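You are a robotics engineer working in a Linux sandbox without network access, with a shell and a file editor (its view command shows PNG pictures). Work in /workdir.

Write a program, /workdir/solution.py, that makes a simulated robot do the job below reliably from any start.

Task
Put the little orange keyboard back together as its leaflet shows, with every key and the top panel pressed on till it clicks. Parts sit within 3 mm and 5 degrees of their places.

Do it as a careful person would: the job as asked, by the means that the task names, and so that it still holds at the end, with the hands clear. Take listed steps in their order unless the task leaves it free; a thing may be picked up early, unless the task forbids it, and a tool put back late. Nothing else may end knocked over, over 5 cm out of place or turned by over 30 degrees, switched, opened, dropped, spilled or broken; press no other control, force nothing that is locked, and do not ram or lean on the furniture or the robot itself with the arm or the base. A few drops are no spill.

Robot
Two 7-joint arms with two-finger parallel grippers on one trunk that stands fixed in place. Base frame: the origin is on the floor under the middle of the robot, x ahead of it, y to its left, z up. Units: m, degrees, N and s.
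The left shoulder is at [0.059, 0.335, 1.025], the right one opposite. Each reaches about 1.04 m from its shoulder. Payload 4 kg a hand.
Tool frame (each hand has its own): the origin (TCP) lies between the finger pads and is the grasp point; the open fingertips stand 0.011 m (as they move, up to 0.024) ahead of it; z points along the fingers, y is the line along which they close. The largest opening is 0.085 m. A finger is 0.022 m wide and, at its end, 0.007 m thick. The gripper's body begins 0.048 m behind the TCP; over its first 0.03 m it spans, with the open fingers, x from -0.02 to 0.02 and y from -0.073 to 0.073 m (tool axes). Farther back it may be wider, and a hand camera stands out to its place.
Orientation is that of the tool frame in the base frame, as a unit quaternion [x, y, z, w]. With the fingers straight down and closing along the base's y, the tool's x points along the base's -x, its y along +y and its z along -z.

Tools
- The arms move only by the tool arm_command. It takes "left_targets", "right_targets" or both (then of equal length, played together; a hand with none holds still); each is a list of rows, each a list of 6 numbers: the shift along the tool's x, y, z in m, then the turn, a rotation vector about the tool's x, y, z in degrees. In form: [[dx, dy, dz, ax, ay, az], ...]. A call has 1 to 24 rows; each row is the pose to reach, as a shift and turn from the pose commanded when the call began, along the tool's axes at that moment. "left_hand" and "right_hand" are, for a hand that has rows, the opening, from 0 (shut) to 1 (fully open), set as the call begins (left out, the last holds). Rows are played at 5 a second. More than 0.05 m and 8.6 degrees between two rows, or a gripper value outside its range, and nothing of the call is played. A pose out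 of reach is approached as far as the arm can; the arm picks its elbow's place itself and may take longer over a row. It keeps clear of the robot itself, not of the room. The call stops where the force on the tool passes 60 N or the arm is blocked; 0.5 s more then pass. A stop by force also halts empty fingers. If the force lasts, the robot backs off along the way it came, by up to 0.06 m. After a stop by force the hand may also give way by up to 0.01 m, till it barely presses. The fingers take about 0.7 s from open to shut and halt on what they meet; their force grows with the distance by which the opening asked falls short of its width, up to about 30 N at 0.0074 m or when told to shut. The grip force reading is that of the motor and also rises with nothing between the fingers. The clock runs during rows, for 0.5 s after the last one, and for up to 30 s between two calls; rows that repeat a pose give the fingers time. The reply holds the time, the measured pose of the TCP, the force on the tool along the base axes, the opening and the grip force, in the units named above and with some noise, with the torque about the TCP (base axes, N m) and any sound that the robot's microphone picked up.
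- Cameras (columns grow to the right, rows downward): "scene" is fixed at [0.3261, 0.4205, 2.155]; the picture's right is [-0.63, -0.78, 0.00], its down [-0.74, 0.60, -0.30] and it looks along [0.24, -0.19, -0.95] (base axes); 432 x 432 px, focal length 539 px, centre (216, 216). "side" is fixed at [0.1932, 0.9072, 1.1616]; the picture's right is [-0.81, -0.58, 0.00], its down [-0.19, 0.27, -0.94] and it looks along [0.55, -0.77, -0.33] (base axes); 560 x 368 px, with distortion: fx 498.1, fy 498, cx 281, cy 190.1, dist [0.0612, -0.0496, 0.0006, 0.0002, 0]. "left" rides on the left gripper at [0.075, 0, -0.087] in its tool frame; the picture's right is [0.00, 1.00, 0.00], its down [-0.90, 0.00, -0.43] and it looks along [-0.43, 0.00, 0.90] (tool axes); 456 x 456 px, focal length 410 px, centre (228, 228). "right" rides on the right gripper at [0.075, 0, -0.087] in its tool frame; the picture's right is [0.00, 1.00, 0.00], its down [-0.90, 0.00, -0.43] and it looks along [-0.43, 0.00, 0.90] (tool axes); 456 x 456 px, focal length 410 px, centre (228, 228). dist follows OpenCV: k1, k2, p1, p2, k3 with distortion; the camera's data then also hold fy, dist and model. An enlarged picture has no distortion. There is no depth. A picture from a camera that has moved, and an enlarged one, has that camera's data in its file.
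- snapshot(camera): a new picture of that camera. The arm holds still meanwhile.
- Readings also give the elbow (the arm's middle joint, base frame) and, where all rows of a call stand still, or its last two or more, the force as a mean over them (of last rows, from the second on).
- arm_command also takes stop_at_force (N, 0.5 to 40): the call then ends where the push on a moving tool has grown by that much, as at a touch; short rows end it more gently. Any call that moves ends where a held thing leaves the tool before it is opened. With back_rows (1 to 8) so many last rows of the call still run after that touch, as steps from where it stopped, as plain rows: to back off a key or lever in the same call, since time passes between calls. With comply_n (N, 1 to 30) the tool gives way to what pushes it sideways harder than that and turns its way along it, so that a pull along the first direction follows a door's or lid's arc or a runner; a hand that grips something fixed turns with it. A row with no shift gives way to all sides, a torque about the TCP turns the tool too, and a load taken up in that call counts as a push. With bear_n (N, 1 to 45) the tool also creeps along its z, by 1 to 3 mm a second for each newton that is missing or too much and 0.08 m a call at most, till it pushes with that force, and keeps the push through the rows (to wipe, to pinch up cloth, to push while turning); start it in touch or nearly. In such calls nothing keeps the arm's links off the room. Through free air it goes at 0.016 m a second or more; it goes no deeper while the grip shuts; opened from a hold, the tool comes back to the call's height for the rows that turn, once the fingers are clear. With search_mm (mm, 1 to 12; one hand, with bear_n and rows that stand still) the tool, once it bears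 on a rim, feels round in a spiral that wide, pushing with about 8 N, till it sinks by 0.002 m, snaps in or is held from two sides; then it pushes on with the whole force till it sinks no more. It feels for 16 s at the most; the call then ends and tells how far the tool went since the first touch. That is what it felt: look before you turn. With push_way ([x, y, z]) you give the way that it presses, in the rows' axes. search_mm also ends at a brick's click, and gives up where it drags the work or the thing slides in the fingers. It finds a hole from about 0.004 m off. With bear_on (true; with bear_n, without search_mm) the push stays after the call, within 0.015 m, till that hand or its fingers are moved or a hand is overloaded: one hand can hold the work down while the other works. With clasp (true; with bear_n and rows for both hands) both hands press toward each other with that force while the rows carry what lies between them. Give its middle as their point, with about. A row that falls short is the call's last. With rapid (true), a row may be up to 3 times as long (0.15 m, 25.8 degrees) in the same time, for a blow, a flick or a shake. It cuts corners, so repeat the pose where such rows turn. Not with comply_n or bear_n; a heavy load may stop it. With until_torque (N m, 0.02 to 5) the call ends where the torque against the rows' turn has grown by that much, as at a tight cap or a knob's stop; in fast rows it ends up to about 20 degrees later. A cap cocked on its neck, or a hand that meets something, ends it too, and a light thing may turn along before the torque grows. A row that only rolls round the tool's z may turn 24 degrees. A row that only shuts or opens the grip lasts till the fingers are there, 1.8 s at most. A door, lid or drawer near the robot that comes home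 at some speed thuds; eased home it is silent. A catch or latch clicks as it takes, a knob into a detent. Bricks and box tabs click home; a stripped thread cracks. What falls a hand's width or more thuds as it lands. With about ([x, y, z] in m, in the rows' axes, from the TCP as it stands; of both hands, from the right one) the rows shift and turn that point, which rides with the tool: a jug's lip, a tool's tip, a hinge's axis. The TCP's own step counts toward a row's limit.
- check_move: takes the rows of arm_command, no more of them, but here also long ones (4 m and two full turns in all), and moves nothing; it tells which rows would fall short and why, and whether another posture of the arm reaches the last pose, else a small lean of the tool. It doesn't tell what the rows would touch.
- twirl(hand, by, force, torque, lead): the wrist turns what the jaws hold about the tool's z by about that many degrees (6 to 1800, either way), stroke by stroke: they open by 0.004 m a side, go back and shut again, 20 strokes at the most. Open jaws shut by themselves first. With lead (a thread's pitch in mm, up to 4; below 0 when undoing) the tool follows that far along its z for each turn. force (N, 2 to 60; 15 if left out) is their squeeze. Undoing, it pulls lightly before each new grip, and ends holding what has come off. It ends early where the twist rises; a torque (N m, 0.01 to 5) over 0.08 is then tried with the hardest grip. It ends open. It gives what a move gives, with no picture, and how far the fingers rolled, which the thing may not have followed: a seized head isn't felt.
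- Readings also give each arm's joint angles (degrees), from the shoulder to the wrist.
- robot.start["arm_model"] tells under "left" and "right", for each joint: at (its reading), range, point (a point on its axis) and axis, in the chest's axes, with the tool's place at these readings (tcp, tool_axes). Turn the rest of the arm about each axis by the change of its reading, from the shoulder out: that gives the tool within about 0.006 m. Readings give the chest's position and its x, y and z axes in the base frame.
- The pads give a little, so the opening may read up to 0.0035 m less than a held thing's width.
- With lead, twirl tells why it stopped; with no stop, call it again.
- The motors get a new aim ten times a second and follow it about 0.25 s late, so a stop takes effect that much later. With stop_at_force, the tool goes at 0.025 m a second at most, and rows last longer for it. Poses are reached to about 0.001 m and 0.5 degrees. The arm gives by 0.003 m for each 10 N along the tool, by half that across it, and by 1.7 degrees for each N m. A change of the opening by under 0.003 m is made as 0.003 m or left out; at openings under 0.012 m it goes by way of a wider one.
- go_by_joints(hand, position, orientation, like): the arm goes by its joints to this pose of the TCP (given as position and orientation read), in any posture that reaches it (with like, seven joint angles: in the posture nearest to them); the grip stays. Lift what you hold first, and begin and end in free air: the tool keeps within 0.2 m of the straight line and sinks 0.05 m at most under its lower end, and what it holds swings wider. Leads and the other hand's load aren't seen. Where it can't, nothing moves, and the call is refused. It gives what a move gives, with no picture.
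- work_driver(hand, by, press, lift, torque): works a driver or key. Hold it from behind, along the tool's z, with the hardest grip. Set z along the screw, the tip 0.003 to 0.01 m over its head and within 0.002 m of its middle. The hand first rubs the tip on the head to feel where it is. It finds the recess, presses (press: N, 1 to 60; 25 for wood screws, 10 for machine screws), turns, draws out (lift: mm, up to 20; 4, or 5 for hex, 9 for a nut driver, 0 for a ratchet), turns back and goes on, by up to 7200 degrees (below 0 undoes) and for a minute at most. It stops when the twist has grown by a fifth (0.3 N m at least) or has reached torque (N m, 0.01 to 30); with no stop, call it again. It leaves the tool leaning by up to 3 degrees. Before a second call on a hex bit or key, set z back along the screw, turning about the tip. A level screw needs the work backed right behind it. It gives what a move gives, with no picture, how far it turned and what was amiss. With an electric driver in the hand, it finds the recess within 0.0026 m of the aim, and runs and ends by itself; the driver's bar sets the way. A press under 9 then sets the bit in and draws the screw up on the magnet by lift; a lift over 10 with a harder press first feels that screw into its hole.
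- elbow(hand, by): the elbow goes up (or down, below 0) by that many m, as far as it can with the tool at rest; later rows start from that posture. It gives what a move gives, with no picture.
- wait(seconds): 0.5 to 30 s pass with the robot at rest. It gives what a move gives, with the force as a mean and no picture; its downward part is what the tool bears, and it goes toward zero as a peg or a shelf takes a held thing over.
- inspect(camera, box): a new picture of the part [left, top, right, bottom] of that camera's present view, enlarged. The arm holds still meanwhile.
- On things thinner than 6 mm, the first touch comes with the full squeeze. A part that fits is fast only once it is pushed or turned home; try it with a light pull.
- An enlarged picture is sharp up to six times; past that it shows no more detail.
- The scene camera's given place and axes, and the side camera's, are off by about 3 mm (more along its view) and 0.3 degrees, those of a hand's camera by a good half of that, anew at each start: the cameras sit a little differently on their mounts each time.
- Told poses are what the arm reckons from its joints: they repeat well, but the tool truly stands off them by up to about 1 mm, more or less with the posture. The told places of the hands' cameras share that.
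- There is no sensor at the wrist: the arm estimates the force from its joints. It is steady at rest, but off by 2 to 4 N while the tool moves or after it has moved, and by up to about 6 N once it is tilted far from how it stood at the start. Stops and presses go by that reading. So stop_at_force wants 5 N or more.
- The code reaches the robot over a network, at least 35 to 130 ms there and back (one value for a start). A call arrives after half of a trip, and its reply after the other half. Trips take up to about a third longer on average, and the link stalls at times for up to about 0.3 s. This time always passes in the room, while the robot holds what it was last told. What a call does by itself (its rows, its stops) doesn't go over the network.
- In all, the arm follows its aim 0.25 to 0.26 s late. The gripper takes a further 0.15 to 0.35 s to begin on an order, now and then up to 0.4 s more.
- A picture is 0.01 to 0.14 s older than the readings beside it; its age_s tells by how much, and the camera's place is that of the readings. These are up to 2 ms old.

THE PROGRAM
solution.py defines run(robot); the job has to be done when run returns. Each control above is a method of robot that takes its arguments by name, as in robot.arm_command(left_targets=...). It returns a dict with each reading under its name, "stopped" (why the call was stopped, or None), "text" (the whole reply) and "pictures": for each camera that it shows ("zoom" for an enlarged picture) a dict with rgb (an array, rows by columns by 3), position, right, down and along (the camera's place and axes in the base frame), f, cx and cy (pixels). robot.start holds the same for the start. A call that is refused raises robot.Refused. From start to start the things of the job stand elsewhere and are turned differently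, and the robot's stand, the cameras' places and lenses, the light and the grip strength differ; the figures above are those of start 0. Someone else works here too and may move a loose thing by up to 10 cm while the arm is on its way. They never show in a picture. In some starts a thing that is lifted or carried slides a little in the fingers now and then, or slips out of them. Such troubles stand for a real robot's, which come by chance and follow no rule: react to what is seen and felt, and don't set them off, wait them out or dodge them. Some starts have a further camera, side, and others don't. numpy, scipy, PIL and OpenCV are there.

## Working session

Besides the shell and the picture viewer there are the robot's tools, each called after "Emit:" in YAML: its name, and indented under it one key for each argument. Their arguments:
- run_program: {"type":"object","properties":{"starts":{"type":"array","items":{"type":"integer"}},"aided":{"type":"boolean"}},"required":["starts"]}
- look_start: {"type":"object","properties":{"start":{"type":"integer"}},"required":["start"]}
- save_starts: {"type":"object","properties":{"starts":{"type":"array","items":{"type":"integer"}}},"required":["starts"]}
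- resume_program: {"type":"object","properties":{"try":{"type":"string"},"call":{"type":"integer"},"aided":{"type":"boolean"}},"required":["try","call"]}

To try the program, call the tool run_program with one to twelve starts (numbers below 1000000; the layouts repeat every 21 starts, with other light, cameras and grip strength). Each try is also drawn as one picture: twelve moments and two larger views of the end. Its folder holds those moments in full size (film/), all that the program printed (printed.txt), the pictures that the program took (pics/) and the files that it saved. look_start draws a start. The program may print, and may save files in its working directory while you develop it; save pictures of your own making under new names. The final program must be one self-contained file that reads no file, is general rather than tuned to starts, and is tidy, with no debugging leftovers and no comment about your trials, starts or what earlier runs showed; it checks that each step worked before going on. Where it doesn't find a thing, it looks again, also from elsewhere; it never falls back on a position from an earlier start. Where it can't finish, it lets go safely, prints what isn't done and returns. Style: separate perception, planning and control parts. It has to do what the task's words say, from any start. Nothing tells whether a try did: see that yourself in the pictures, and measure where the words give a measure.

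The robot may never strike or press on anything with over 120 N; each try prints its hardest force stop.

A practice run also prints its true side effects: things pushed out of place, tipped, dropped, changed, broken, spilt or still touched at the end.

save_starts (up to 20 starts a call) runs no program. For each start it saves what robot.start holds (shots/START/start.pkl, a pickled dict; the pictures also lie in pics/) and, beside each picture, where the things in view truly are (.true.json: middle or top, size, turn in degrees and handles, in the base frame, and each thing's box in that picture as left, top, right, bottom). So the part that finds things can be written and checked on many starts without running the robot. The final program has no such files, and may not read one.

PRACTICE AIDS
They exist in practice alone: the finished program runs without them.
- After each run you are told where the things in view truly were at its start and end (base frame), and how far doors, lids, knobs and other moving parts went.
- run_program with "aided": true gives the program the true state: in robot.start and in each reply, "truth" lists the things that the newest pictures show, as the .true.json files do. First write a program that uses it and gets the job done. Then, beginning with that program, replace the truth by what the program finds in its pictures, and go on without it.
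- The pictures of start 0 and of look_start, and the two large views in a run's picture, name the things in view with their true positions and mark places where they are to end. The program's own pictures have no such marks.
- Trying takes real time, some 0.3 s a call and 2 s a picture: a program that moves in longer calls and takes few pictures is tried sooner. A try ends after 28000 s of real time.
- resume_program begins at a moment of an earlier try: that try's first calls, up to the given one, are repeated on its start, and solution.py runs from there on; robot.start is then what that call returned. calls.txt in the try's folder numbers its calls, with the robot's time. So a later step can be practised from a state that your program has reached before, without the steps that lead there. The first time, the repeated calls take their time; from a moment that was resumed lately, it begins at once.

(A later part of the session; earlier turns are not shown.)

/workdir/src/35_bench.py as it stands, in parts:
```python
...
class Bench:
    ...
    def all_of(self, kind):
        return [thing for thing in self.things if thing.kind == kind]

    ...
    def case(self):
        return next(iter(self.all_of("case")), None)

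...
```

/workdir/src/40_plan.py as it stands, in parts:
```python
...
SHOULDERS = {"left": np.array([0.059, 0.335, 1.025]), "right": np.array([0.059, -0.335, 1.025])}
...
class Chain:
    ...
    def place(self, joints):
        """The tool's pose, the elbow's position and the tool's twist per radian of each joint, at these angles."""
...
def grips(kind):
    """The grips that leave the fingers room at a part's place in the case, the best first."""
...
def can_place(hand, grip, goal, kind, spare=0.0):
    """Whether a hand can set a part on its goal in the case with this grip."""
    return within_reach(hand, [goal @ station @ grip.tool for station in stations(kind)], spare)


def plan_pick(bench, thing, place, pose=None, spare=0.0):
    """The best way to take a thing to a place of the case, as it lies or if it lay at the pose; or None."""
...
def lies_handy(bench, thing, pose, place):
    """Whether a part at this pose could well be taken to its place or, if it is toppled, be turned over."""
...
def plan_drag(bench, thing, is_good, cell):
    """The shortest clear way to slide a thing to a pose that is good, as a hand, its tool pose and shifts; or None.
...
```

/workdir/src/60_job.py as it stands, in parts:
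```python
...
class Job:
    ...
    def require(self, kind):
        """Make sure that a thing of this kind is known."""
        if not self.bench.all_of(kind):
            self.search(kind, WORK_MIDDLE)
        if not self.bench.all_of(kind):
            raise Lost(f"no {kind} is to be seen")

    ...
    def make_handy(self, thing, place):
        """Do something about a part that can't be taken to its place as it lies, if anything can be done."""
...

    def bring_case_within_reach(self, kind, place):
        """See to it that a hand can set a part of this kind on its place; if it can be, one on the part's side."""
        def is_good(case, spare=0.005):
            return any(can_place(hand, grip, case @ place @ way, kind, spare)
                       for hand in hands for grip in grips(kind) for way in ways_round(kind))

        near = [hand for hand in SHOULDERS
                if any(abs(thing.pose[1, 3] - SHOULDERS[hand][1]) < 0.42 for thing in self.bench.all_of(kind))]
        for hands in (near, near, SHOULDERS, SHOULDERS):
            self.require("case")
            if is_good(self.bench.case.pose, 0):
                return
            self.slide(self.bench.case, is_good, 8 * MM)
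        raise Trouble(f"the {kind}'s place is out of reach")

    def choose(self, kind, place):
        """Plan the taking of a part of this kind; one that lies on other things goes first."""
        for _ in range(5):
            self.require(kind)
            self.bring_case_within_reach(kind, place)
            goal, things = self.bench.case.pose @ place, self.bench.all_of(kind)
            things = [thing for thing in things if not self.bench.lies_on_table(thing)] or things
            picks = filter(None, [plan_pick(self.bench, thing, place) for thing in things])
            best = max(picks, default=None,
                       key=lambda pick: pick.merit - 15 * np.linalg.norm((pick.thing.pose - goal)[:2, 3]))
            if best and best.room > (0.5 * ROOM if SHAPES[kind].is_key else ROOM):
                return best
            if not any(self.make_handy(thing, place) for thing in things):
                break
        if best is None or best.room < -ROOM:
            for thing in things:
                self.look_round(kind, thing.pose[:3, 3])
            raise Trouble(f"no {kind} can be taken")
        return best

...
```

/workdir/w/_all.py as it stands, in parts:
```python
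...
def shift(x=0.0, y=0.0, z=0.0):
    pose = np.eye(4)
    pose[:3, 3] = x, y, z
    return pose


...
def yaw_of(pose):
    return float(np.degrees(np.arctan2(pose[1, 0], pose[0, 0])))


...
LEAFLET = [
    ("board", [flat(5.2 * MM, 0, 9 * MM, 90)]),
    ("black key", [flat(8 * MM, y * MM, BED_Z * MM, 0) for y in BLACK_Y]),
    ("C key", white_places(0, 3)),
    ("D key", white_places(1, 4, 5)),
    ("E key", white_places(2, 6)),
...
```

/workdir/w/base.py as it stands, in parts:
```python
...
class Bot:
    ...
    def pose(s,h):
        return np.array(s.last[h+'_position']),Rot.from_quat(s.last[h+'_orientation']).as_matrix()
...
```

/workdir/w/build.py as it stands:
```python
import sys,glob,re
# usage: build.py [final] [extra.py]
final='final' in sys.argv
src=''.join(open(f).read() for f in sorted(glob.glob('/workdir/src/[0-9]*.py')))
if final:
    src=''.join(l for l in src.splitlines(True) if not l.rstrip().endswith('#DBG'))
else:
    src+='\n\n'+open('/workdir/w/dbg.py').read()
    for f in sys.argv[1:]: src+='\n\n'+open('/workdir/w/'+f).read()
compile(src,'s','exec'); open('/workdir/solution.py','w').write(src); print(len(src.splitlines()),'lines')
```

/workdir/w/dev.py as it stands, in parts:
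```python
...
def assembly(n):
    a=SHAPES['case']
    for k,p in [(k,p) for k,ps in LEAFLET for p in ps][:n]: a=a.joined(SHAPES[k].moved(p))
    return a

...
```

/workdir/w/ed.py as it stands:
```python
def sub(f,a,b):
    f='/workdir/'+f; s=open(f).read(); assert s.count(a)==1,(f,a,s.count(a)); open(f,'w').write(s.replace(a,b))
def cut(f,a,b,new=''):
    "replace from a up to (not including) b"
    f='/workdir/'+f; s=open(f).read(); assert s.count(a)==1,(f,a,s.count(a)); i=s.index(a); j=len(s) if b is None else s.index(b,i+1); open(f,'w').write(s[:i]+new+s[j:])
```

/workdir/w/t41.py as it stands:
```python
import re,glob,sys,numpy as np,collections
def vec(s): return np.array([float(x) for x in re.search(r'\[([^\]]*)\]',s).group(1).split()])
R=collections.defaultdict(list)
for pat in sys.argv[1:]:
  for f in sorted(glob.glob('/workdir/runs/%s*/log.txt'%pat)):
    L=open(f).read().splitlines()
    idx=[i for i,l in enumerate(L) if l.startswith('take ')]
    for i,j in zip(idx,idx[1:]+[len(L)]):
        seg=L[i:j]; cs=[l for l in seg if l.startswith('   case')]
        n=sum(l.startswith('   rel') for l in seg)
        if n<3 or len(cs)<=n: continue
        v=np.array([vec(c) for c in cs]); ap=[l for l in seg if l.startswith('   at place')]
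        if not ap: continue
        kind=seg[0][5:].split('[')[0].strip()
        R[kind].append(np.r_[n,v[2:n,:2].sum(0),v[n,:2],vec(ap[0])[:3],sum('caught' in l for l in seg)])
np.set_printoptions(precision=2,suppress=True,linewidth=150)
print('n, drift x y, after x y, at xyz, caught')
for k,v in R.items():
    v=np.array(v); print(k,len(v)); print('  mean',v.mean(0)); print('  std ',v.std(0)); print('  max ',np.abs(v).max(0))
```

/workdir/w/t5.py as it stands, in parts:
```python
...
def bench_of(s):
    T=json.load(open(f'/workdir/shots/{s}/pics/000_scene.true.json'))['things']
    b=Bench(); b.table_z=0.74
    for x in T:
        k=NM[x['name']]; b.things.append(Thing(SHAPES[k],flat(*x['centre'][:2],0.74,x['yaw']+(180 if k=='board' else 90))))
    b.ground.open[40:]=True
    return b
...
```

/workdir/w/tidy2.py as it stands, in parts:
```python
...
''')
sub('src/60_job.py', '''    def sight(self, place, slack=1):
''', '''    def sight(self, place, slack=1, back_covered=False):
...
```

Emit:
run_program:
  starts: [49,55,57,58,45,42]

```text
start 49: the program ran to its end; ended at 743 s after 564 calls; force stops 0; side effects: none; picture: runs/048_start49/film.png
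truly, at the start (base frame, m): keyboard case middle [0.689, 0.081, 0.764], turned -92.0 degrees; contact board middle [0.83, 0.316, 0.745], turned -85.0 degrees; black key middle [0.661, 0.462, 0.753], turned -72.0 degrees; black key middle [0.635, 0.525, 0.753], turned -95.0 degrees; black key middle [0.7, -0.277, 0.753], turned -93.0 degrees; black key middle [0.71, -0.324, 0.753], turned -75.0 degrees; black key middle [0.593, -0.365, 0.753], turned -95.0 degrees; white key middle [0.647, -0.124, 0.748], turned -94.0 degrees; white key middle [0.662, 0.247, 0.748], turned -101.0 degrees; white key middle [0.676, 0.36, 0.748], turned -86.0 degrees; white key middle [0.718, 0.409, 0.748], turned -96.0 degrees; white key middle [0.764, -0.073, 0.748], turned -92.0 degrees; white key middle [0.679, -0.235, 0.748], turned -85.0 degrees; white key middle [0.638, -0.17, 0.748], turned -92.0 degrees; white key middle [0.712, 0.309, 0.748], turned -96.0 degrees; top panel middle [0.849, -0.224, 0.749], turned -91.0 degrees
truly, at the end (base frame, m): keyboard case middle [0.69, 0.081, 0.764], turned -92.0 degrees; contact board middle [0.696, 0.08, 0.753], turned 88.0 degrees; black key middle [0.7, 0.151, 0.773], turned -92.0 degrees; black key middle [0.699, 0.128, 0.773], turned -92.0 degrees; black key middle [0.698, 0.081, 0.773], turned -92.0 degrees; black key middle [0.697, 0.057, 0.773], turned -92.0 degrees; black key middle [0.696, 0.034, 0.773], turned -92.0 degrees; white key middle [0.675, 0.093, 0.768], turned -92.0 degrees; white key middle [0.676, 0.14, 0.768], turned -92.0 degrees; white key middle [0.675, 0.117, 0.768], turned -92.0 degrees; white key middle [0.677, 0.164, 0.768], turned -92.0 degrees; white key middle [0.674, 0.07, 0.768], turned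 -92.0 degrees; white key middle [0.673, 0.046, 0.768], turned -92.0 degrees; white key middle [0.672, 0.023, 0.768], turned -92.0 degrees; white key middle [0.672, -0.001, 0.768], turned -92.0 degrees; top panel middle [0.754, 0.079, 0.787], turned -92.0 degrees
57    !! slid 57 black key [-0.12  0.02  0.08  0.1  -1.56  0.01] 0.946
123    !! slid 123 E key [-0.08  0.04  0.02 -0.    1.86  0.05] 1.000

start 55: the program ran to its end; ended at 709 s after 559 calls; force stops 0; side effects: none; picture: runs/048_start55/film.png
truly, at the start (base frame, m): keyboard case middle [0.693, 0.094, 0.764], turned -96.0 degrees; contact board middle [0.855, 0.245, 0.745], turned -93.0 degrees; black key middle [0.848, 0.424, 0.753], turned -64.0 degrees; black key middle [0.715, 0.529, 0.753], turned -125.0 degrees; black key middle [0.684, -0.288, 0.753], turned -90.0 degrees; black key middle [0.721, -0.317, 0.753], turned -90.0 degrees; black key middle [0.658, -0.376, 0.753], turned -79.0 degrees; white key middle [0.711, -0.117, 0.748], turned -91.0 degrees; white key middle [0.611, 0.241, 0.748], turned -92.0 degrees; white key middle [0.697, 0.352, 0.748], turned -87.0 degrees; white key middle [0.654, 0.422, 0.748], turned -94.0 degrees; white key middle [0.727, -0.073, 0.748], turned -88.0 degrees; white key middle [0.701, -0.23, 0.748], turned -96.0 degrees; white key middle [0.697, -0.166, 0.748], turned -86.0 degrees; white key middle [0.666, 0.288, 0.748], turned -88.0 degrees; top panel middle [0.869, -0.144, 0.749], turned -97.0 degrees
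truly, at the end (base frame, m): keyboard case middle [0.694, 0.094, 0.764], turned -96.0 degrees; contact board middle [0.699, 0.094, 0.753], turned -95.0 degrees; black key middle [0.709, 0.163, 0.773], turned -96.0 degrees; black key middle [0.707, 0.14, 0.773], turned -96.0 degrees; black key middle [0.702, 0.093, 0.773], turned -96.0 degrees; black key middle [0.7, 0.07, 0.773], turned -96.0 degrees; black key middle [0.697, 0.046, 0.773], turned -96.0 degrees; white key middle [0.68, 0.107, 0.768], turned -96.0 degrees; white key middle [0.685, 0.154, 0.768], turned -96.0 degrees; white key middle [0.682, 0.131, 0.768], turned -96.0 degrees; white key middle [0.687, 0.177, 0.768], turned -96.0 degrees; white key middle [0.677, 0.084, 0.768], turned -96.0 degrees; white key middle [0.675, 0.06, 0.768], turned -96.0 degrees; white key middle [0.673, 0.037, 0.768], turned -96.0 degrees; white key middle [0.67, 0.014, 0.768], turned -96.0 degrees; top panel middle [0.758, 0.087, 0.787], turned -96.0 degrees
146       !! 653.300 stopped in row 3 (right hand): the held thing left the tool; the commanded pose is now the measured one

start 57: the program ran to its end; ended at 899 s after 644 calls; force stops 0; side effects: none; picture: runs/048_start57/film.png
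truly, at the start (base frame, m): keyboard case middle [0.669, 0.094, 0.764], turned -101.0 degrees; contact board middle [0.837, 0.312, 0.745], turned -87.0 degrees; black key middle [0.664, 0.47, 0.753], turned -102.0 degrees; black key middle [0.766, 0.546, 0.753], turned -92.0 degrees; black key middle [0.704, -0.286, 0.753], turned -96.0 degrees; black key middle [0.751, -0.334, 0.753], turned -93.0 degrees; black key middle [0.757, -0.38, 0.753], turned -70.0 degrees; white key middle [0.659, -0.123, 0.748], turned -95.0 degrees; white key middle [0.711, 0.256, 0.748], turned -86.0 degrees; white key middle [0.7, 0.355, 0.748], turned -92.0 degrees; white key middle [0.717, 0.415, 0.748], turned -94.0 degrees; white key middle [0.722, -0.07, 0.748], turned -94.0 degrees; white key middle [0.709, -0.238, 0.748], turned -86.0 degrees; white key middle [0.689, -0.189, 0.748], turned -89.0 degrees; white key middle [0.708, 0.301, 0.748], turned -88.0 degrees; top panel middle [0.843, -0.193, 0.749], turned -88.0 degrees
truly, at the end (base frame, m): keyboard case middle [0.67, 0.095, 0.764], turned -101.0 degrees; contact board middle [0.676, 0.094, 0.753], turned -101.0 degrees; black key middle [0.692, 0.162, 0.773], turned -101.0 degrees; black key middle [0.687, 0.139, 0.773], turned -101.0 degrees; black key middle [0.669, 0.047, 0.773], turned -101.0 degrees; black key middle [0.678, 0.093, 0.773], turned -101.0 degrees; black key middle [0.674, 0.07, 0.773], turned -101.0 degrees; white key middle [0.657, 0.109, 0.768], turned -101.0 degrees; white key middle [0.667, 0.155, 0.768], turned -101.0 degrees; white key middle [0.662, 0.132, 0.768], turned -101.0 degrees; white key middle [0.671, 0.178, 0.768], turned -101.0 degrees; white key middle [0.653, 0.086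, 0.768], turned -102.0 degrees; white key middle [0.648, 0.063, 0.768], turned -101.0 degrees; white key middle [0.644, 0.04, 0.768], turned -101.0 degrees; white key middle [0.639, 0.017, 0.768], turned -101.0 degrees; top panel middle [0.734, 0.082, 0.787], turned -101.0 degrees
35       !! 210.900 stopped in row 6 (right hand): the held thing left the tool; the commanded pose is now the measured one
35    !! slip black key [ 703.81 -286.45  749.95] from [ 703.77 -286.45  739.95]
38 TROUBLE the black key left the fingers
56    !! righting black key [ 570.49 -270.49  786.41] [ 680.   -300.    740.11] 0.000 0.000
85       !! 457.500 stopped in row 5 (right hand): the held thing left the tool; the commanded pose is now the measured one
85    !! slip C key [ 658.68 -122.56  741.08] from [ 658.69 -122.58  739.87]
88 TROUBLE the C key left the fingers
121       !! 613.000 stopped in row 6 (right hand): the held thing left the tool; the commanded pose is now the measured one
121    !! slip D key [ 708.27 -237.89  749.36] from [ 708.24 -237.78  740.03]
124 TROUBLE the D key left the fingers
137       !! 680.100 stopped in row 5 (left hand): the held thing left the tool; the commanded pose is now the measured one
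137    !! slip E key [699.65 355.03 741.26] from [699.63 355.01 739.76]
140 TROUBLE the E key left the fingers
176    !! slid 176 panel [-0.35  0.1  -0.09 -0.    2.4  -0.05] 0.969

start 58: the program ran to its end; ended at 761 s after 581 calls; force stops 0; side effects: none; picture: runs/048_start58/film.png
truly, at the start (base frame, m): keyboard case middle [0.727, 0.09, 0.764], turned -86.0 degrees; contact board middle [0.932, 0.347, 0.745], turned -99.0 degrees; black key middle [0.83, 0.477, 0.753], turned -91.0 degrees; black key middle [0.631, 0.523, 0.753], turned -85.0 degrees; black key middle [0.721, -0.287, 0.753], turned -87.0 degrees; black key middle [0.592, -0.263, 0.753], turned -92.0 degrees; black key middle [0.581, -0.388, 0.753], turned -105.0 degrees; white key middle [0.653, -0.128, 0.748], turned -95.0 degrees; white key middle [0.714, 0.241, 0.748], turned -90.0 degrees; white key middle [0.708, 0.359, 0.748], turned -91.0 degrees; white key middle [0.609, 0.4, 0.748], turned -90.0 degrees; white key middle [0.652, -0.068, 0.748], turned -88.0 degrees; white key middle [0.713, -0.221, 0.748], turned -85.0 degrees; white key middle [0.711, -0.172, 0.748], turned -90.0 degrees; white key middle [0.664, 0.299, 0.748], turned -94.0 degrees; top panel middle [0.844, -0.162, 0.749], turned -92.0 degrees
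truly, at the end (base frame, m): keyboard case middle [0.675, 0.085, 0.764], turned -86.0 degrees; contact board middle [0.681, 0.086, 0.753], turned 94.0 degrees; black key middle [0.678, 0.156, 0.773], turned -86.0 degrees; black key middle [0.68, 0.132, 0.773], turned -86.0 degrees; black key middle [0.683, 0.085, 0.773], turned -86.0 degrees; black key middle [0.685, 0.062, 0.773], turned -86.0 degrees; black key middle [0.687, 0.038, 0.773], turned -86.0 degrees; white key middle [0.659, 0.095, 0.768], turned -86.0 degrees; white key middle [0.656, 0.142, 0.768], turned -86.0 degrees; white key middle [0.657, 0.119, 0.768], turned -86.0 degrees; white key middle [0.654, 0.166, 0.768], turned -86.0 degrees; white key middle [0.661, 0.072, 0.768], turned -86.0 degrees; white key middle [0.662, 0.048, 0.768], turned -86.0 degrees; white key middle [0.664, 0.025, 0.768], turned -86.0 degrees; white key middle [0.666, 0.002, 0.768], turned -86.0 degrees; top panel middle [0.74, 0.089, 0.787], turned -86.0 degrees
19    !! slid 19 black key [ 0.03  0.06 -0.02  0.    1.81 -0.1 ] 1.000
86    !! slid 86 D key [-0.89 -0.05  0.06 -0.   -1.31  0.03] 1.000
87    !! slid 87 D key [ 0.65 -0.09 -1.74 -0.   -0.01  0.06] 0.986
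137    !! slid 137 end key [ 1.94 -0.07 -0.04  0.    1.13  0.02] 1.000

start 45: the program ran to its end; ended at 782 s after 564 calls; force stops 0; side effects: none; picture: runs/048_start45/film.png
truly, at the start (base frame, m): keyboard case middle [0.7, 0.104, 0.764], turned -92.0 degrees; contact board middle [0.841, 0.316, 0.745], turned -93.0 degrees; black key middle [0.763, 0.483, 0.753], turned -87.0 degrees; black key middle [0.632, 0.506, 0.753], turned -101.0 degrees; black key middle [0.603, -0.308, 0.753], turned -115.0 degrees; black key middle [0.759, -0.316, 0.753], turned -70.0 degrees; black key middle [0.738, -0.41, 0.753], turned -111.0 degrees; white key middle [0.703, -0.122, 0.748], turned -86.0 degrees; white key middle [0.712, 0.257, 0.748], turned -88.0 degrees; white key middle [0.624, 0.361, 0.748], turned -95.0 degrees; white key middle [0.694, 0.41, 0.748], turned -91.0 degrees; white key middle [0.723, -0.059, 0.748], turned -93.0 degrees; white key middle [0.67, -0.23, 0.748], turned -77.0 degrees; white key middle [0.711, -0.172, 0.748], turned -90.0 degrees; white key middle [0.652, 0.316, 0.748], turned -89.0 degrees; top panel middle [0.854, -0.15, 0.749], turned -90.0 degrees
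truly, at the end (base frame, m): keyboard case middle [0.7, 0.104, 0.764], turned -92.0 degrees; contact board middle [0.706, 0.104, 0.753], turned -92.0 degrees; black key middle [0.711, 0.174, 0.773], turned -92.0 degrees; black key middle [0.71, 0.151, 0.773], turned -92.0 degrees; black key middle [0.707, 0.08, 0.773], turned -92.0 degrees; black key middle [0.708, 0.104, 0.773], turned -92.0 degrees; black key middle [0.707, 0.057, 0.773], turned -92.0 degrees; white key middle [0.685, 0.116, 0.768], turned -92.0 degrees; white key middle [0.687, 0.163, 0.768], turned -92.0 degrees; white key middle [0.686, 0.14, 0.768], turned -92.0 degrees; white key middle [0.688, 0.187, 0.768], turned -92.0 degrees; white key middle [0.684, 0.093, 0.768], turned -93.0 degrees; white key middle [0.684, 0.069, 0.768], turned -92.0 degrees; white key middle [0.683, 0.046, 0.768], turned -92.0 degrees; white key middle [0.682, 0.022, 0.768], turned -92.0 degrees; top panel middle [0.765, 0.101, 0.787], turned -92.0 degrees

start 42: the program ran to its end; ended at 780 s after 568 calls; force stops 0; side effects: none; picture: runs/048_start42/film.png
truly, at the start (base frame, m): keyboard case middle [0.674, 0.09, 0.764], turned -85.0 degrees; contact board middle [0.873, 0.377, 0.745], turned -93.0 degrees; black key middle [0.733, 0.482, 0.753], turned -92.0 degrees; black key middle [0.751, 0.545, 0.753], turned -128.0 degrees; black key middle [0.645, -0.28, 0.753], turned -74.0 degrees; black key middle [0.827, -0.359, 0.753], turned -74.0 degrees; black key middle [0.682, -0.336, 0.753], turned -107.0 degrees; white key middle [0.702, -0.123, 0.748], turned -87.0 degrees; white key middle [0.673, 0.256, 0.748], turned -87.0 degrees; white key middle [0.67,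 0.35, 0.748], turned -95.0 degrees; white key middle [0.681, 0.41, 0.748], turned -96.0 degrees; white key middle [0.705, -0.073, 0.748], turned -91.0 degrees; white key middle [0.713, -0.223, 0.748], turned -95.0 degrees; white key middle [0.697, -0.175, 0.748], turned -91.0 degrees; white key middle [0.715, 0.303, 0.748], turned -89.0 degrees; top panel middle [0.843, -0.116, 0.749], turned -87.0 degrees
truly, at the end (base frame, m): keyboard case middle [0.675, 0.09, 0.764], turned -85.0 degrees; contact board middle [0.68, 0.091, 0.753], turned 95.0 degrees; black key middle [0.677, 0.161, 0.773], turned -85.0 degrees; black key middle [0.679, 0.138, 0.773], turned -85.0 degrees; black key middle [0.683, 0.091, 0.773], turned -85.0 degrees; black key middle [0.686, 0.044, 0.773], turned -85.0 degrees; black key middle [0.685, 0.068, 0.773], turned -86.0 degrees; white key middle [0.658, 0.101, 0.768], turned -86.0 degrees; white key middle [0.655, 0.148, 0.768], turned -86.0 degrees; white key middle [0.657, 0.124, 0.768], turned -85.0 degrees; white key middle [0.653, 0.171, 0.768], turned -86.0 degrees; white key middle [0.66, 0.078, 0.768], turned -86.0 degrees; white key middle [0.662, 0.054, 0.768], turned -86.0 degrees; white key middle [0.664, 0.031, 0.768], turned -85.0 degrees; white key middle [0.666, 0.007, 0.768], turned -86.0 degrees; top panel middle [0.739, 0.096, 0.787], turned -85.0 degrees
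87    !! caught D key 2 1.040 5.218
```

```bash
cd /workdir; python3 w/t41.py 048 | tail -4; grep -n -A6 '^drag case' runs/048_start58/log.txt | cut -c1-170; grep -n '^take' runs/048_start58/log.txt | cut -c1-140; grep -c '^drag case' runs/04[4678]*/log.txt | grep -v ':0'; grep '^drag case' runs/04[4678]*/log.txt
```

```text
panel 6
  mean [ 4.5   0.06  0.03 -0.78  0.35  0.02  0.07  1.76  0.  ]
  std  [0.76 0.06 0.22 0.37 0.97 0.18 0.24 0.07 0.  ]
  max  [6.   0.15 0.29 1.32 1.59 0.31 0.51 1.88 0.  ]
445:drag case left [[-55.83  -4.37   0.  ]]
446-   again 143 case ('case', array([-0.23, -0.48, -0.35,  0.12, -0.2 , -0.1 ]), np.float64(0.85))
447-     rake [3.4 1.  3.1] [772.19  92.69 770.19] [-53.61  -4.87   3.42]
448-      posture left inf 0.500 [ 28.63  31.35   0.33  79.83  15.89  47.26 -36.98]
449-drag panel right [[-79.91   3.71   0.  ]]
450-      posture left inf 0.500 [-5.62 17.57 -0.02 92.14  0.   70.3   5.61]
451-      posture right inf 0.500 [ 15.9   54.25   0.29  52.88  12.62  44.86 -25.19]
19:take board [893.89 353.62 740.27] 80.864 left cost 1.500 skew -30 [-20.    0.    3.2] room 8.116
36:take black key [829.57 477.03 741.86] -0.639 left cost 0.000 skew 0 [-20.   0.  14.] room 18.204
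64:take black key [629.32 523.63 741.86] 4.815 left cost 0.000 skew 0 [-20.   0.  14.] room 18.204
92:take black key [ 721.58 -286.57  741.86] 3.010 right cost 0.000 skew 0 [-20.   0.  14.] room 18.204
119:take black key [ 591.71 -260.98  741.86] -2.838 right cost 0.000 skew 0 [-20.   0.  14.] room 18.204
146:take black key [ 580.91 -388.42  741.86] -15.711 right cost 0.000 skew 0 [-20.   0.  14.] room 18.204
174:take C key [607.88 399.64 741.86] 0.104 left cost 0.000 skew 0 [-46.    0.   10.5] room 15.125
207:take C key [ 652.68 -126.55  741.86] -4.902 right cost 0.000 skew 0 [-46.    0.   10.5] room 11.688
243:take D key [713.21 240.53 741.86] 0.700 left cost 0.000 skew 0 [-46.    0.   10.5] room 5.861
278:take D key [651.91 -66.38 741.86] 2.313 right cost 0.000 skew 0 [-46.    0.   10.5] room 15.125
310:take D key [ 713.48 -219.91  741.86] 4.414 right cost 0.000 skew 0 [-46.    0.   10.5] room 9.992
343:take E key [707.42 358.95 741.86] -0.951 left cost 0.000 skew 0 [-46.    0.   10.5] room 15.125
376:take E key [ 710.3  -171.58  741.86] -0.161 right cost 0.000 skew 0 [-46.    0.   10.5] room 15.125
409:take end key [662.69 298.65 741.86] -4.083 left cost 0.000 skew 0 [-46.    0.   10.5] room 15.125
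455:take panel [ 764.72 -156.42  740.99] -1.984 right cost 1.500 skew 0 [  0.  -10.    7.5] room 13.233
runs/044_start43/log.txt:1
runs/044_start44/log.txt:1
runs/044_start46/log.txt:1
runs/044_start47/log.txt:5
runs/044_start50/log.txt:1
runs/044_start51/log.txt:1
runs/046_start53/log.txt:1
runs/046_start58/log.txt:1
runs/046_start61/log.txt:1
runs/048_start58/log.txt:1
runs/044_start43/log.txt:drag case left [[-24.   0.   0.]]
runs/044_start44/log.txt:drag case left [[-24.   0.   0.]]
runs/044_start46/log.txt:drag case left [[-8.  0.  0.]]
runs/044_start47/log.txt:drag case left [[-24.   0.   0.]]
runs/044_start47/log.txt:drag case left [[-32.   0.   0.]]
runs/044_start47/log.txt:drag case left [[-16.   0.   0.]]
runs/044_start47/log.txt:drag case left [[-16.   0.   0.]]
runs/044_start47/log.txt:drag case left [[-32.   0.   0.]]
runs/044_start50/log.txt:drag case left [[-40. -24.  -0.]]
runs/044_start51/log.txt:drag case left [[-40. -16.  -0.]]
runs/046_start53/log.txt:drag case left [[-23.97   1.21   0.  ]]
runs/046_start58/log.txt:drag case left [[-55.86  -3.91   0.  ]]
runs/046_start61/log.txt:drag case left [[-15.68   3.19   0.  ]]
runs/048_start58/log.txt:drag case left [[-55.83  -4.37   0.  ]]
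```

```bash
cd /workdir/w; cat t5.py; ls ../shots | tr '\n' ' '
```

```text
from dev import *
NM={'keyboard case':'case','contact board':'board','black key':'black key','white key':'end key','top panel':'panel'}
def bench_of(s):
    T=json.load(open(f'/workdir/shots/{s}/pics/000_scene.true.json'))['things']
    b=Bench(); b.table_z=0.74
    for x in T:
        k=NM[x['name']]; b.things.append(Thing(SHAPES[k],flat(*x['centre'][:2],0.74,x['yaw']+(180 if k=='board' else 90))))
    b.ground.open[40:]=True
    return b
def near(b,kind): return [h for h in SHOULDERS if any(abs(t.pose[1,3]-SHOULDERS[h][1])<0.42 for t in b.all_of(kind))]
def reach(b,kind,pl,hands,out):
    good=lambda c,sp=0.005: any(can_place(h,g,c@pl@w,kind,sp) for h in hands for g in grips(kind) for w in ways_round(kind))
    if not good(b.case.pose,0):
        d=plan_drag(b,b.case,good,0.008); out+=['CASE',kind,d and (np.array(d[2])[:,:2]*1000).round().tolist()]
        if d: b.case.pose=shift(*sum(d[2]))@b.case.pose
if __name__=='__main__':
  for s in range(20):
    b=bench_of(s); t0=time.time(); out=[s,len(b.things),'case',b.case.pose[:2,3],round(yaw_of(b.case.pose))]
    th=[t for t in b.things if t.kind=='board'][0]; reach(b,'board',LEAFLET[0][1][0],near(b,'board'),out); p=plan_pick(b,th,LEAFLET[0][1][0])
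    out+=['board',th.pose[:2,3],p and (p.hand,p.grip.skew,float(p.grip.axes[0,3]),round(float(p.room*1000),1))]
    b.replace(th); R=[]
    for t in b.things:
        if 'key' in t.kind:
            ps=[plan_pick(b,t,pl) for pl in (LEAFLET[1][1][::4] if t.kind=='black key' else white_places(0,7))]
            R.append(min(p.room if p else -1 for p in ps)*1000)
    out+=['keys',np.sort(R)[:3]]
    b.things=[t for t in b.things if 'key' not in t.kind]; pl=LEAFLET[-1][1][0]
    reach(b,'panel',pl,near(b,'panel'),out)
    th=[t for t in b.things if t.kind=='panel'][0]
    d=plan_drag(b,th,lambda P:lies_handy(b,th,P,pl),0.02); out+=['panel',plan_pick(b,th,pl) is not None,d and (d[0],(np.array(d[2])[:,:2]*1000).round().tolist())]
    print(*out,'%.1fs'%(time.time()-t0))
0 1 10 11 12 13 14 15 16 17 18 19 2 3 4 5 6 7 8 9 
```

```bash
cd /workdir/w; cat > t43.py <<'EOF'
from t5 import *
for s in range(20):
    b=bench_of(s); out=[s,b.case.pose[:2,3],round(yaw_of(b.case.pose))]
    b.things=[t for t in b.things if t.kind in('case','panel')]; pl=LEAFLET[-1][1][0]; b.assembly=assembly(14); b.case.shape=b.assembly
    home=b.case.pose.copy(); th=b.all_of('panel')[0]
    for h in ('right','left'):
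        b.case.pose=home.copy()
        good=lambda c,sp=0.005: any(can_place(h,g,c@pl,'panel',sp) for g in grips('panel'))
        n=0
        if not good(b.case.pose,0):
            d=plan_drag(b,b.case,good,0.008); n=d and round(np.linalg.norm(sum(d[2]))*1000)
            if d: b.case.pose=shift(*sum(d[2]))@b.case.pose
        d=plan_drag(b,th,lambda P:lies_handy(b,th,P,pl),0.02)
        p=plan_pick(b,th,pl,d and shift(*sum(d[2]))@th.pose)
        out+=['|',h,n,'panel',d and (np.array(d[2])[:,:2]*1000).round().tolist(),p and p.hand]
    print(*out,flush=True)
EOF
OMP_NUM_THREADS=1 python3 t43.py
```

```text
0 [0.67 0.09] 5 | right 0 panel [[1.0, -20.0], [-100.0, -5.0]] left | left 0 panel [[1.0, -20.0], [-100.0, -5.0]] left
1 [0.71 0.08] 1 | right 24 panel [[-70.0, 17.0]] left | left 0 panel [[-70.0, 17.0]] left
2 [0.7  0.09] 3 | right 16 panel [[-120.0, -2.0]] right | left 0 panel [[-121.0, 38.0]] left
3 [0.7 0.1] -2 | right 0 panel [[-100.0, 20.0]] right | left 0 panel [[-100.0, 20.0]] right
4 [0.69 0.08] 3 | right 0 panel [[-120.0, -2.0]] left | left 0 panel [[-120.0, -2.0]] left
5 [0.73 0.08] -1 | right 24 panel [[-120.0, 10.0]] right | left 24 panel [[-120.0, 10.0]] right
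6 [0.68 0.1 ] -7 | right 0 panel [[-100.0, 0.0]] right | left 0 panel [[-100.0, 0.0]] right
7 [0.69 0.08] -2 | right 0 panel [[-100.0, 2.0]] right | left 0 panel [[-100.0, 2.0]] right
8 [0.73 0.11] 1 | right 48 panel [[-119.0, 26.0]] right | left 24 panel [[-180.0, 9.0]] left
9 [0.69 0.1 ] 8 | right 41 panel [[-86.0, 51.0]] left | left 0 panel [[-86.0, 51.0]] left
10 [0.69 0.09] -5 | right 0 panel [[-0.0, -120.0], [-100.0, -0.0]] right | left 8 panel [[-0.0, -120.0], [-100.0, -0.0]] right
11 [0.72 0.11] -3 | right 16 panel [[-140.0, -2.0]] right | left 32 panel [[-140.0, -2.0]] left
12 [0.72 0.1 ] -5 | right 0 panel [[-79.0, 10.0]] right | left 32 panel [[-79.0, 10.0]] right
13 [0.69 0.09] -6 | right 0 panel [[-102.0, -8.0]] right | left 8 panel [[-102.0, -8.0]] right
14 [0.7  0.08] 0 | right 0 panel [[-99.0, 14.0]] right | left 0 panel [[-99.0, 14.0]] right
15 [0.67 0.09] -11 | right 0 panel [[-100.0, -3.0]] right | left 0 panel [[-100.0, -3.0]] right
16 [0.73 0.09] 4 | right 56 panel [[-79.0, 23.0]] right | left 0 panel [[-140.0, 5.0]] left
17 [0.67 0.09] 4 | right 0 panel [[-18.0, 9.0]] right | left 0 panel [[-18.0, 9.0]] right
18 [0.69 0.1 ] -6 | right 0 panel [[-139.0, -12.0]] right | left 16 panel [[-120.0, -10.0]] right
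19 [0.73 0.09] -11 | right 0 panel [[-120.0, -10.0]] right | left 64 panel [[-120.0, -10.0]] left
```

```bash
cd /workdir; cp -r src w/bak/src_l; cat > w/tidy3.py <<'EOF'
import sys
sys.path.insert(0, 'w')
from ed import sub
sub('src/60_job.py', '''    def bring_case_within_reach(self, kind, place):
        """See to it that a hand can set a part of this kind on its place; if it can be, one on the part's side."""
''', '''    def bring_case_within_reach(self, kind, place, either_hand):
        """See to it that a hand can set a part of this kind on its place.

        Unless either hand will do, that should be one on the part's side.
        """
''')
sub('src/60_job.py', '''        near = [hand for hand in SHOULDERS
                if any(abs(thing.pose[1, 3] - SHOULDERS[hand][1]) < 0.42 for thing in self.bench.all_of(kind))]
''', '''        near = [hand for hand in SHOULDERS if either_hand
                or any(abs(thing.pose[1, 3] - SHOULDERS[hand][1]) < 0.42 for thing in self.bench.all_of(kind))]
''')
sub('src/60_job.py', '''        for _ in range(5):
            self.require(kind)
            self.bring_case_within_reach(kind, place)
''', '''        either_hand = kind == "panel"       # sliding the panel to the other hand saves moving the case
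        for _ in range(5):
            self.require(kind)
            self.bring_case_within_reach(kind, place, either_hand)
''')
sub('src/60_job.py', '''            if not any(self.make_handy(thing, place) for thing in things):
                break
''', '''            if not any(self.make_handy(thing, place) for thing in things):
                if not either_hand:
                    break
                either_hand = False
''')
EOF
python3 w/tidy3.py; python3 w/build.py
```

```text
2373 lines
```

Emit:
run_program:
  starts: [58,50,51,44,43,53]

```text
start 58: the program ran to its end; ended at 791 s after 605 calls; force stops 0; side effects: none; picture: runs/049_start58/film.png
truly, at the start (base frame, m): keyboard case middle [0.727, 0.09, 0.764], turned -86.0 degrees; contact board middle [0.932, 0.347, 0.745], turned -99.0 degrees; black key middle [0.83, 0.477, 0.753], turned -91.0 degrees; black key middle [0.631, 0.523, 0.753], turned -85.0 degrees; black key middle [0.721, -0.287, 0.753], turned -87.0 degrees; black key middle [0.592, -0.263, 0.753], turned -92.0 degrees; black key middle [0.581, -0.388, 0.753], turned -105.0 degrees; white key middle [0.653, -0.128, 0.748], turned -95.0 degrees; white key middle [0.714, 0.241, 0.748], turned -90.0 degrees; white key middle [0.708, 0.359, 0.748], turned -91.0 degrees; white key middle [0.609, 0.4, 0.748], turned -90.0 degrees; white key middle [0.652, -0.068, 0.748], turned -88.0 degrees; white key middle [0.713, -0.221, 0.748], turned -85.0 degrees; white key middle [0.711, -0.172, 0.748], turned -90.0 degrees; white key middle [0.664, 0.299, 0.748], turned -94.0 degrees; top panel middle [0.844, -0.162, 0.749], turned -92.0 degrees
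truly, at the end (base frame, m): keyboard case middle [0.729, 0.091, 0.764], turned -86.0 degrees; contact board middle [0.734, 0.092, 0.753], turned 94.0 degrees; black key middle [0.732, 0.162, 0.773], turned -86.0 degrees; black key middle [0.734, 0.139, 0.773], turned -86.0 degrees; black key middle [0.737, 0.092, 0.773], turned -86.0 degrees; black key middle [0.738, 0.068, 0.773], turned -86.0 degrees; black key middle [0.74, 0.045, 0.773], turned -86.0 degrees; white key middle [0.712, 0.102, 0.768], turned -86.0 degrees; white key middle [0.709, 0.149, 0.768], turned -86.0 degrees; white key middle [0.711, 0.125, 0.768], turned -86.0 degrees; white key middle [0.708, 0.172, 0.768], turned -86.0 degrees; white key middle [0.714, 0.079, 0.768], turned -86.0 degrees; white key middle [0.716, 0.055, 0.768], turned -86.0 degrees; white key middle [0.717, 0.032, 0.768], turned -86.0 degrees; white key middle [0.719, 0.008, 0.768], turned -86.0 degrees; top panel middle [0.793, 0.096, 0.787], turned -86.0 degrees
19    !! slid 19 black key [ 0.03  0.11 -0.01  0.    1.63 -0.08] 0.978
31    !! caught black key 2 0.532 7.250
33    !! caught black key 2 0.205 6.728
91    !! slid 91 D key [ 0.13  0.05 -0.01 -0.   -1.39 -0.01] 1.000
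92    !! slid 92 D key [ 1.55 -0.    2.52  0.    0.01 -0.  ] 0.998
146    !! slid 146 end key [ 1.49  0.02 -0.01 -0.    0.83 -0.03] 1.000

start 50: the program ran to its end; ended at 756 s after 595 calls; force stops 0; side effects: none; picture: runs/049_start50/film.png
truly, at the start (base frame, m): keyboard case middle [0.735, 0.109, 0.764], turned -89.0 degrees; contact board middle [0.891, 0.381, 0.745], turned -77.0 degrees; black key middle [0.786, 0.347, 0.753], turned -100.0 degrees; black key middle [0.777, 0.476, 0.753], turned -107.0 degrees; black key middle [0.775, -0.242, 0.753], turned -107.0 degrees; black key middle [0.642, -0.296, 0.753], turned -78.0 degrees; black key middle [0.774, -0.304, 0.753], turned -92.0 degrees; white key middle [0.74, -0.124, 0.748], turned -95.0 degrees; white key middle [0.731, 0.253, 0.748], turned -91.0 degrees; white key middle [0.635, 0.358, 0.748], turned -79.0 degrees; white key middle [0.711, 0.413, 0.748], turned -89.0 degrees; white key middle [0.619, -0.059, 0.748], turned -83.0 degrees; white key middle [0.627, -0.231, 0.748], turned -80.0 degrees; white key middle [0.693, -0.18, 0.748], turned -90.0 degrees; white key middle [0.743, 0.298, 0.748], turned -87.0 degrees; top panel middle [0.876, -0.22, 0.749], turned -93.0 degrees
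truly, at the end (base frame, m): keyboard case middle [0.712, 0.109, 0.764], turned -89.0 degrees; contact board middle [0.718, 0.11, 0.753], turned -89.0 degrees; black key middle [0.72, 0.18, 0.773], turned -89.0 degrees; black key middle [0.72, 0.156, 0.773], turned -89.0 degrees; black key middle [0.72, 0.109, 0.773], turned -90.0 degrees; black key middle [0.721, 0.062, 0.773], turned -89.0 degrees; black key middle [0.721, 0.086, 0.773], turned -89.0 degrees; white key middle [0.697, 0.121, 0.768], turned -89.0 degrees; white key middle [0.697, 0.074, 0.768], turned -89.0 degrees; white key middle [0.696, 0.144, 0.768], turned -89.0 degrees; white key middle [0.696, 0.191, 0.768], turned -89.0 degrees; white key middle [0.696, 0.168, 0.768], turned -89.0 degrees; white key middle [0.697, 0.097, 0.768], turned -89.0 degrees; white key middle [0.698, 0.05, 0.768], turned -89.0 degrees; white key middle [0.698, 0.027, 0.768], turned -89.0 degrees; top panel middle [0.777, 0.11, 0.787], turned -89.0 degrees
8       !! 93.300 stopped in row 1 (left hand): the held thing left the tool; the commanded pose is now the measured one
101    !! moving D key [820.   360.   740.18] 0.000 0.000

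start 51: the program ran to its end; ended at 707 s after 554 calls; force stops 0; side effects: none; picture: runs/049_start51/film.png
truly, at the start (base frame, m): keyboard case middle [0.694, 0.097, 0.764], turned -82.0 degrees; contact board middle [0.846, 0.358, 0.745], turned -106.0 degrees; black key middle [0.731, 0.469, 0.753], turned -82.0 degrees; black key middle [0.619, 0.517, 0.753], turned -104.0 degrees; black key middle [0.702, -0.277, 0.753], turned -77.0 degrees; black key middle [0.706, -0.32, 0.753], turned -97.0 degrees; black key middle [0.684, -0.388, 0.753], turned -117.0 degrees; white key middle [0.723, -0.131, 0.748], turned -90.0 degrees; white key middle [0.711, 0.251, 0.748], turned -85.0 degrees; white key middle [0.717, 0.353, 0.748], turned -91.0 degrees; white key middle [0.684, 0.417, 0.748], turned -87.0 degrees; white key middle [0.707, -0.07, 0.748], turned -84.0 degrees; white key middle [0.697, -0.222, 0.748], turned -82.0 degrees; white key middle [0.707, -0.172, 0.748], turned -90.0 degrees; white key middle [0.685, 0.306, 0.748], turned -93.0 degrees; top panel middle [0.852, -0.189, 0.749], turned -84.0 degrees
truly, at the end (base frame, m): keyboard case middle [0.695, 0.097, 0.764], turned -82.0 degrees; contact board middle [0.7, 0.098, 0.753], turned 98.0 degrees; black key middle [0.692, 0.168, 0.773], turned -82.0 degrees; black key middle [0.696, 0.145, 0.773], turned -82.0 degrees; black key middle [0.703, 0.098, 0.773], turned -81.0 degrees; black key middle [0.706, 0.075, 0.773], turned -82.0 degrees; black key middle [0.709, 0.052, 0.773], turned -82.0 degrees; white key middle [0.678, 0.107, 0.768], turned -82.0 degrees; white key middle [0.671, 0.153, 0.768], turned -82.0 degrees; white key middle [0.674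, 0.13, 0.768], turned -82.0 degrees; white key middle [0.668, 0.176, 0.768], turned -82.0 degrees; white key middle [0.681, 0.083, 0.768], turned -82.0 degrees; white key middle [0.684, 0.06, 0.768], turned -82.0 degrees; white key middle [0.688, 0.037, 0.768], turned -82.0 degrees; white key middle [0.691, 0.013, 0.768], turned -82.0 degrees; top panel middle [0.758, 0.106, 0.787], turned -82.0 degrees
143       !! 650.200 stopped in row 3 (right hand): the held thing left the tool; the commanded pose is now the measured one

start 44: the program ran to its end; ended at 1041 s after 733 calls; force stops 0; side effects: none; picture: runs/049_start44/film.png
truly, at the start (base frame, m): keyboard case middle [0.698, 0.085, 0.764], turned -87.0 degrees; contact board middle [0.857, 0.366, 0.745], turned -98.0 degrees; black key middle [0.728, 0.476, 0.753], turned -84.0 degrees; black key middle [0.701, 0.555, 0.753], turned -102.0 degrees; black key middle [0.721, -0.28, 0.753], turned -98.0 degrees; black key middle [0.737, -0.315, 0.753], turned -92.0 degrees; black key middle [0.769, -0.387, 0.753], turned -111.0 degrees; white key middle [0.7, -0.122, 0.748], turned -98.0 degrees; white key middle [0.723, 0.244, 0.748], turned -76.0 degrees; white key middle [0.703, 0.366, 0.748], turned -86.0 degrees; white key middle [0.651, 0.418, 0.748], turned -88.0 degrees; white key middle [0.731, -0.071, 0.748], turned -90.0 degrees; white key middle [0.681, -0.231, 0.748], turned -84.0 degrees; white key middle [0.698, -0.179, 0.748], turned -85.0 degrees; white key middle [0.732, 0.315, 0.748], turned -85.0 degrees; top panel middle [0.849, -0.211, 0.749], turned -89.0 degrees
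truly, at the end (base frame, m): keyboard case middle [0.699, 0.086, 0.764], turned -87.0 degrees; contact board middle [0.705, 0.086, 0.753], turned 93.0 degrees; black key middle [0.703, 0.157, 0.773], turned -86.0 degrees; black key middle [0.71, 0.04, 0.773], turned -87.0 degrees; black key middle [0.705, 0.133, 0.773], turned -87.0 degrees; black key middle [0.707, 0.086, 0.773], turned -87.0 degrees; black key middle [0.708, 0.063, 0.773], turned -87.0 degrees; white key middle [0.679, 0.167, 0.768], turned -87.0 degrees; white key middle [0.68, 0.144, 0.768], turned -87.0 degrees; white key middle [0.682, 0.12, 0.768], turned -87.0 degrees; white key middle [0.683, 0.097, 0.768], turned -87.0 degrees; white key middle [0.686, 0.05, 0.768], turned -87.0 degrees; white key middle [0.684, 0.073, 0.768], turned -87.0 degrees; white key middle [0.687, 0.026, 0.768], turned -87.0 degrees; white key middle [0.688, 0.003, 0.768], turned -86.0 degrees; top panel middle [0.764, 0.09, 0.787], turned -87.0 degrees
62       !! 316.900 stopped in row 6 (left hand): the held thing left the tool; the commanded pose is now the measured one
62    !! slip C key [660.29 343.97 800.09] from [651.26 418.49 740.35]
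65 TROUBLE the C key left the fingers
69    !! slid 69 C key [-0.37 -0.12  0.    0.    4.    0.06] 0.986
76    !! righting C key [543.38 387.25 810.01] [660.   448.   751.11] 0.000 90.000
83    !! moving C key [800.   488.   751.11] 0.000 90.000
88    !! moving C key [ 700.   -112.    751.11] 0.000 90.000
93    !! righting C key [ 534.34 -234.34  810.01] [ 700.   -100.    740.01] 0.000 0.000
131    !! moving D key [720.   -80.   740.01] 0.000 0.000
151       !! 837.300 stopped in row 6 (left hand): the held thing left the tool; the commanded pose is now the measured one
151    !! slip E key [753.22 365.93 749.54] from [753.2  365.85 740.04]
154 TROUBLE the E key left the fingers
187       !! 984.300 stopped in row 3 (right hand): the held thing left the tool; the commanded pose is now the measured one

start 43: the program ran to its end; ended at 959 s after 657 calls; force stops 0; side effects: none; picture: runs/049_start43/film.png
truly, at the start (base frame, m): keyboard case middle [0.714, 0.081, 0.764], turned -89.0 degrees; contact board middle [0.834, 0.367, 0.745], turned -96.0 degrees; black key middle [0.735, 0.477, 0.753], turned -79.0 degrees; black key middle [0.616, 0.523, 0.753], turned -55.0 degrees; black key middle [0.647, -0.265, 0.753], turned -101.0 degrees; black key middle [0.692, -0.333, 0.753], turned -89.0 degrees; black key middle [0.588, -0.386, 0.753], turned -60.0 degrees; white key middle [0.728, -0.119, 0.748], turned -85.0 degrees; white key middle [0.665, 0.248, 0.748], turned -82.0 degrees; white key middle [0.716, 0.349, 0.748], turned -90.0 degrees; white key middle [0.648, 0.406, 0.748], turned -97.0 degrees; white key middle [0.727, -0.068, 0.748], turned -87.0 degrees; white key middle [0.707, -0.217, 0.748], turned -94.0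 degrees; white key middle [0.669, -0.166, 0.748], turned -89.0 degrees; white key middle [0.715, 0.303, 0.748], turned -89.0 degrees; top panel middle [0.882, -0.204, 0.749], turned -70.0 degrees
truly, at the end (base frame, m): keyboard case middle [0.715, 0.082, 0.764], turned -89.0 degrees; contact board middle [0.72, 0.082, 0.753], turned 91.0 degrees; black key middle [0.722, 0.153, 0.773], turned -90.0 degrees; black key middle [0.723, 0.035, 0.773], turned -89.0 degrees; black key middle [0.722, 0.129, 0.773], turned -89.0 degrees; black key middle [0.723, 0.082, 0.773], turned -89.0 degrees; black key middle [0.723, 0.059, 0.773], turned -89.0 degrees; white key middle [0.699, 0.094, 0.768], turned -89.0 degrees; white key middle [0.698, 0.141, 0.768], turned -89.0 degrees; white key middle [0.699, 0.117, 0.768], turned -89.0 degrees; white key middle [0.698, 0.164, 0.768], turned -89.0 degrees; white key middle [0.699, 0.07, 0.768], turned -89.0 degrees; white key middle [0.7, 0.047, 0.768], turned -89.0 degrees; white key middle [0.7, 0.023, 0.768], turned -89.0 degrees; white key middle [0.7, 0.0, 0.768], turned -90.0 degrees; top panel middle [0.779, 0.083, 0.787], turned -89.0 degrees
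9       !! 100.200 stopped in row 5 (left hand): the held thing left the tool; the commanded pose is now the measured one
9    !! slip board [816.34 312.5  799.52] from [839.16 365.3  740.01]
12 TROUBLE the board left the fingers
137       !! 706.200 stopped in row 6 (left hand): the held thing left the tool; the commanded pose is now the measured one
137    !! slip end key [714.64 302.17 749.71] from [714.53 302.29 739.6 ]
140 TROUBLE the end key left the fingers
140    !! righting end key [545.66 245.66 809.67] [700.   348.   750.77] 0.000 90.000
147    !! righting end key [585.66 345.66 809.67] [700.   340.   739.67] 0.000 0.000
168       !! 896.700 stopped in row 3 (right hand): the held thing left the tool; the commanded pose is now the measured one

start 53: the program ran to its end; ended at 858 s after 664 calls; force stops 0; side effects: none; picture: runs/049_start53/film.png
truly, at the start (base frame, m): keyboard case middle [0.724, 0.107, 0.764], turned -93.0 degrees; contact board middle [0.859, 0.324, 0.745], turned -87.0 degrees; black key middle [0.71, 0.473, 0.753], turned -89.0 degrees; black key middle [0.751, 0.55, 0.753], turned -78.0 degrees; black key middle [0.667, -0.28, 0.753], turned -81.0 degrees; black key middle [0.727, -0.324, 0.753], turned -98.0 degrees; black key middle [0.735, -0.366, 0.753], turned -93.0 degrees; white key middle [0.704, -0.122, 0.748], turned -87.0 degrees; white key middle [0.719, 0.258, 0.748], turned -88.0 degrees; white key middle [0.718, 0.358, 0.748], turned -103.0 degrees; white key middle [0.683, 0.419, 0.748], turned -83.0 degrees; white key middle [0.693, -0.059, 0.748], turned -85.0 degrees; white key middle [0.625, -0.239, 0.748], turned -91.0 degrees; white key middle [0.739, -0.189, 0.748],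 turned -93.0 degrees; white key middle [0.664, 0.299, 0.748], turned -91.0 degrees; top panel middle [0.873, -0.134, 0.749], turned -89.0 degrees
truly, at the end (base frame, m): keyboard case middle [0.702, 0.108, 0.764], turned -93.0 degrees; contact board middle [0.707, 0.109, 0.753], turned 87.0 degrees; black key middle [0.714, 0.178, 0.773], turned -93.0 degrees; black key middle [0.712, 0.155, 0.773], turned -93.0 degrees; black key middle [0.71, 0.108, 0.773], turned -93.0 degrees; black key middle [0.709, 0.085, 0.773], turned -93.0 degrees; black key middle [0.707, 0.061, 0.773], turned -93.0 degrees; white key middle [0.687, 0.121, 0.768], turned -93.0 degrees; white key middle [0.685, 0.074, 0.768], turned -93.0 degrees; white key middle [0.688, 0.144, 0.768], turned -93.0 degrees; white key middle [0.691, 0.191, 0.768], turned -93.0 degrees; white key middle [0.69, 0.168, 0.768], turned -93.0 degrees; white key middle [0.686, 0.097, 0.768], turned -93.0 degrees; white key middle [0.683, 0.051, 0.768], turned -93.0 degrees; white key middle [0.682, 0.027, 0.768], turned -93.0 degrees; top panel middle [0.766, 0.105, 0.787], turned -93.0 degrees
10    !! slid 10 board [-0.72  0.04  1.32 -0.    0.03  0.31] 0.942
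18    !! slid 18 black key [-1.27  0.07  2.59  0.01  0.   -0.06] 1.000
27    !! slid 27 black key [-2.47  0.01  3.5  -0.   -0.    0.02] 0.990
104    !! slid 104 D key [ 0.19  0.08  2.44 -0.   -0.01 -0.03] 1.000
104 TROUBLE the D key has slid too far in the fingers
111    !! slid 111 D key [ 0.23  0.15  3.11 -0.   -0.01 -0.07] 1.000
111 TROUBLE the D key has slid too far in the fingers
118    !! slid 118 D key [ 0.28  0.11  2.54 -0.   -0.01 -0.04] 1.000
118 TROUBLE the D key has slid too far in the fingers
125    !! slid 125 D key [ 0.14  0.06  2.57 -0.   -0.01 -0.02] 1.000
125 TROUBLE the D key has slid too far in the fingers
132    !! slid 132 D key [ 0.33  0.09  2.47 -0.   -0.01 -0.03] 1.000
```

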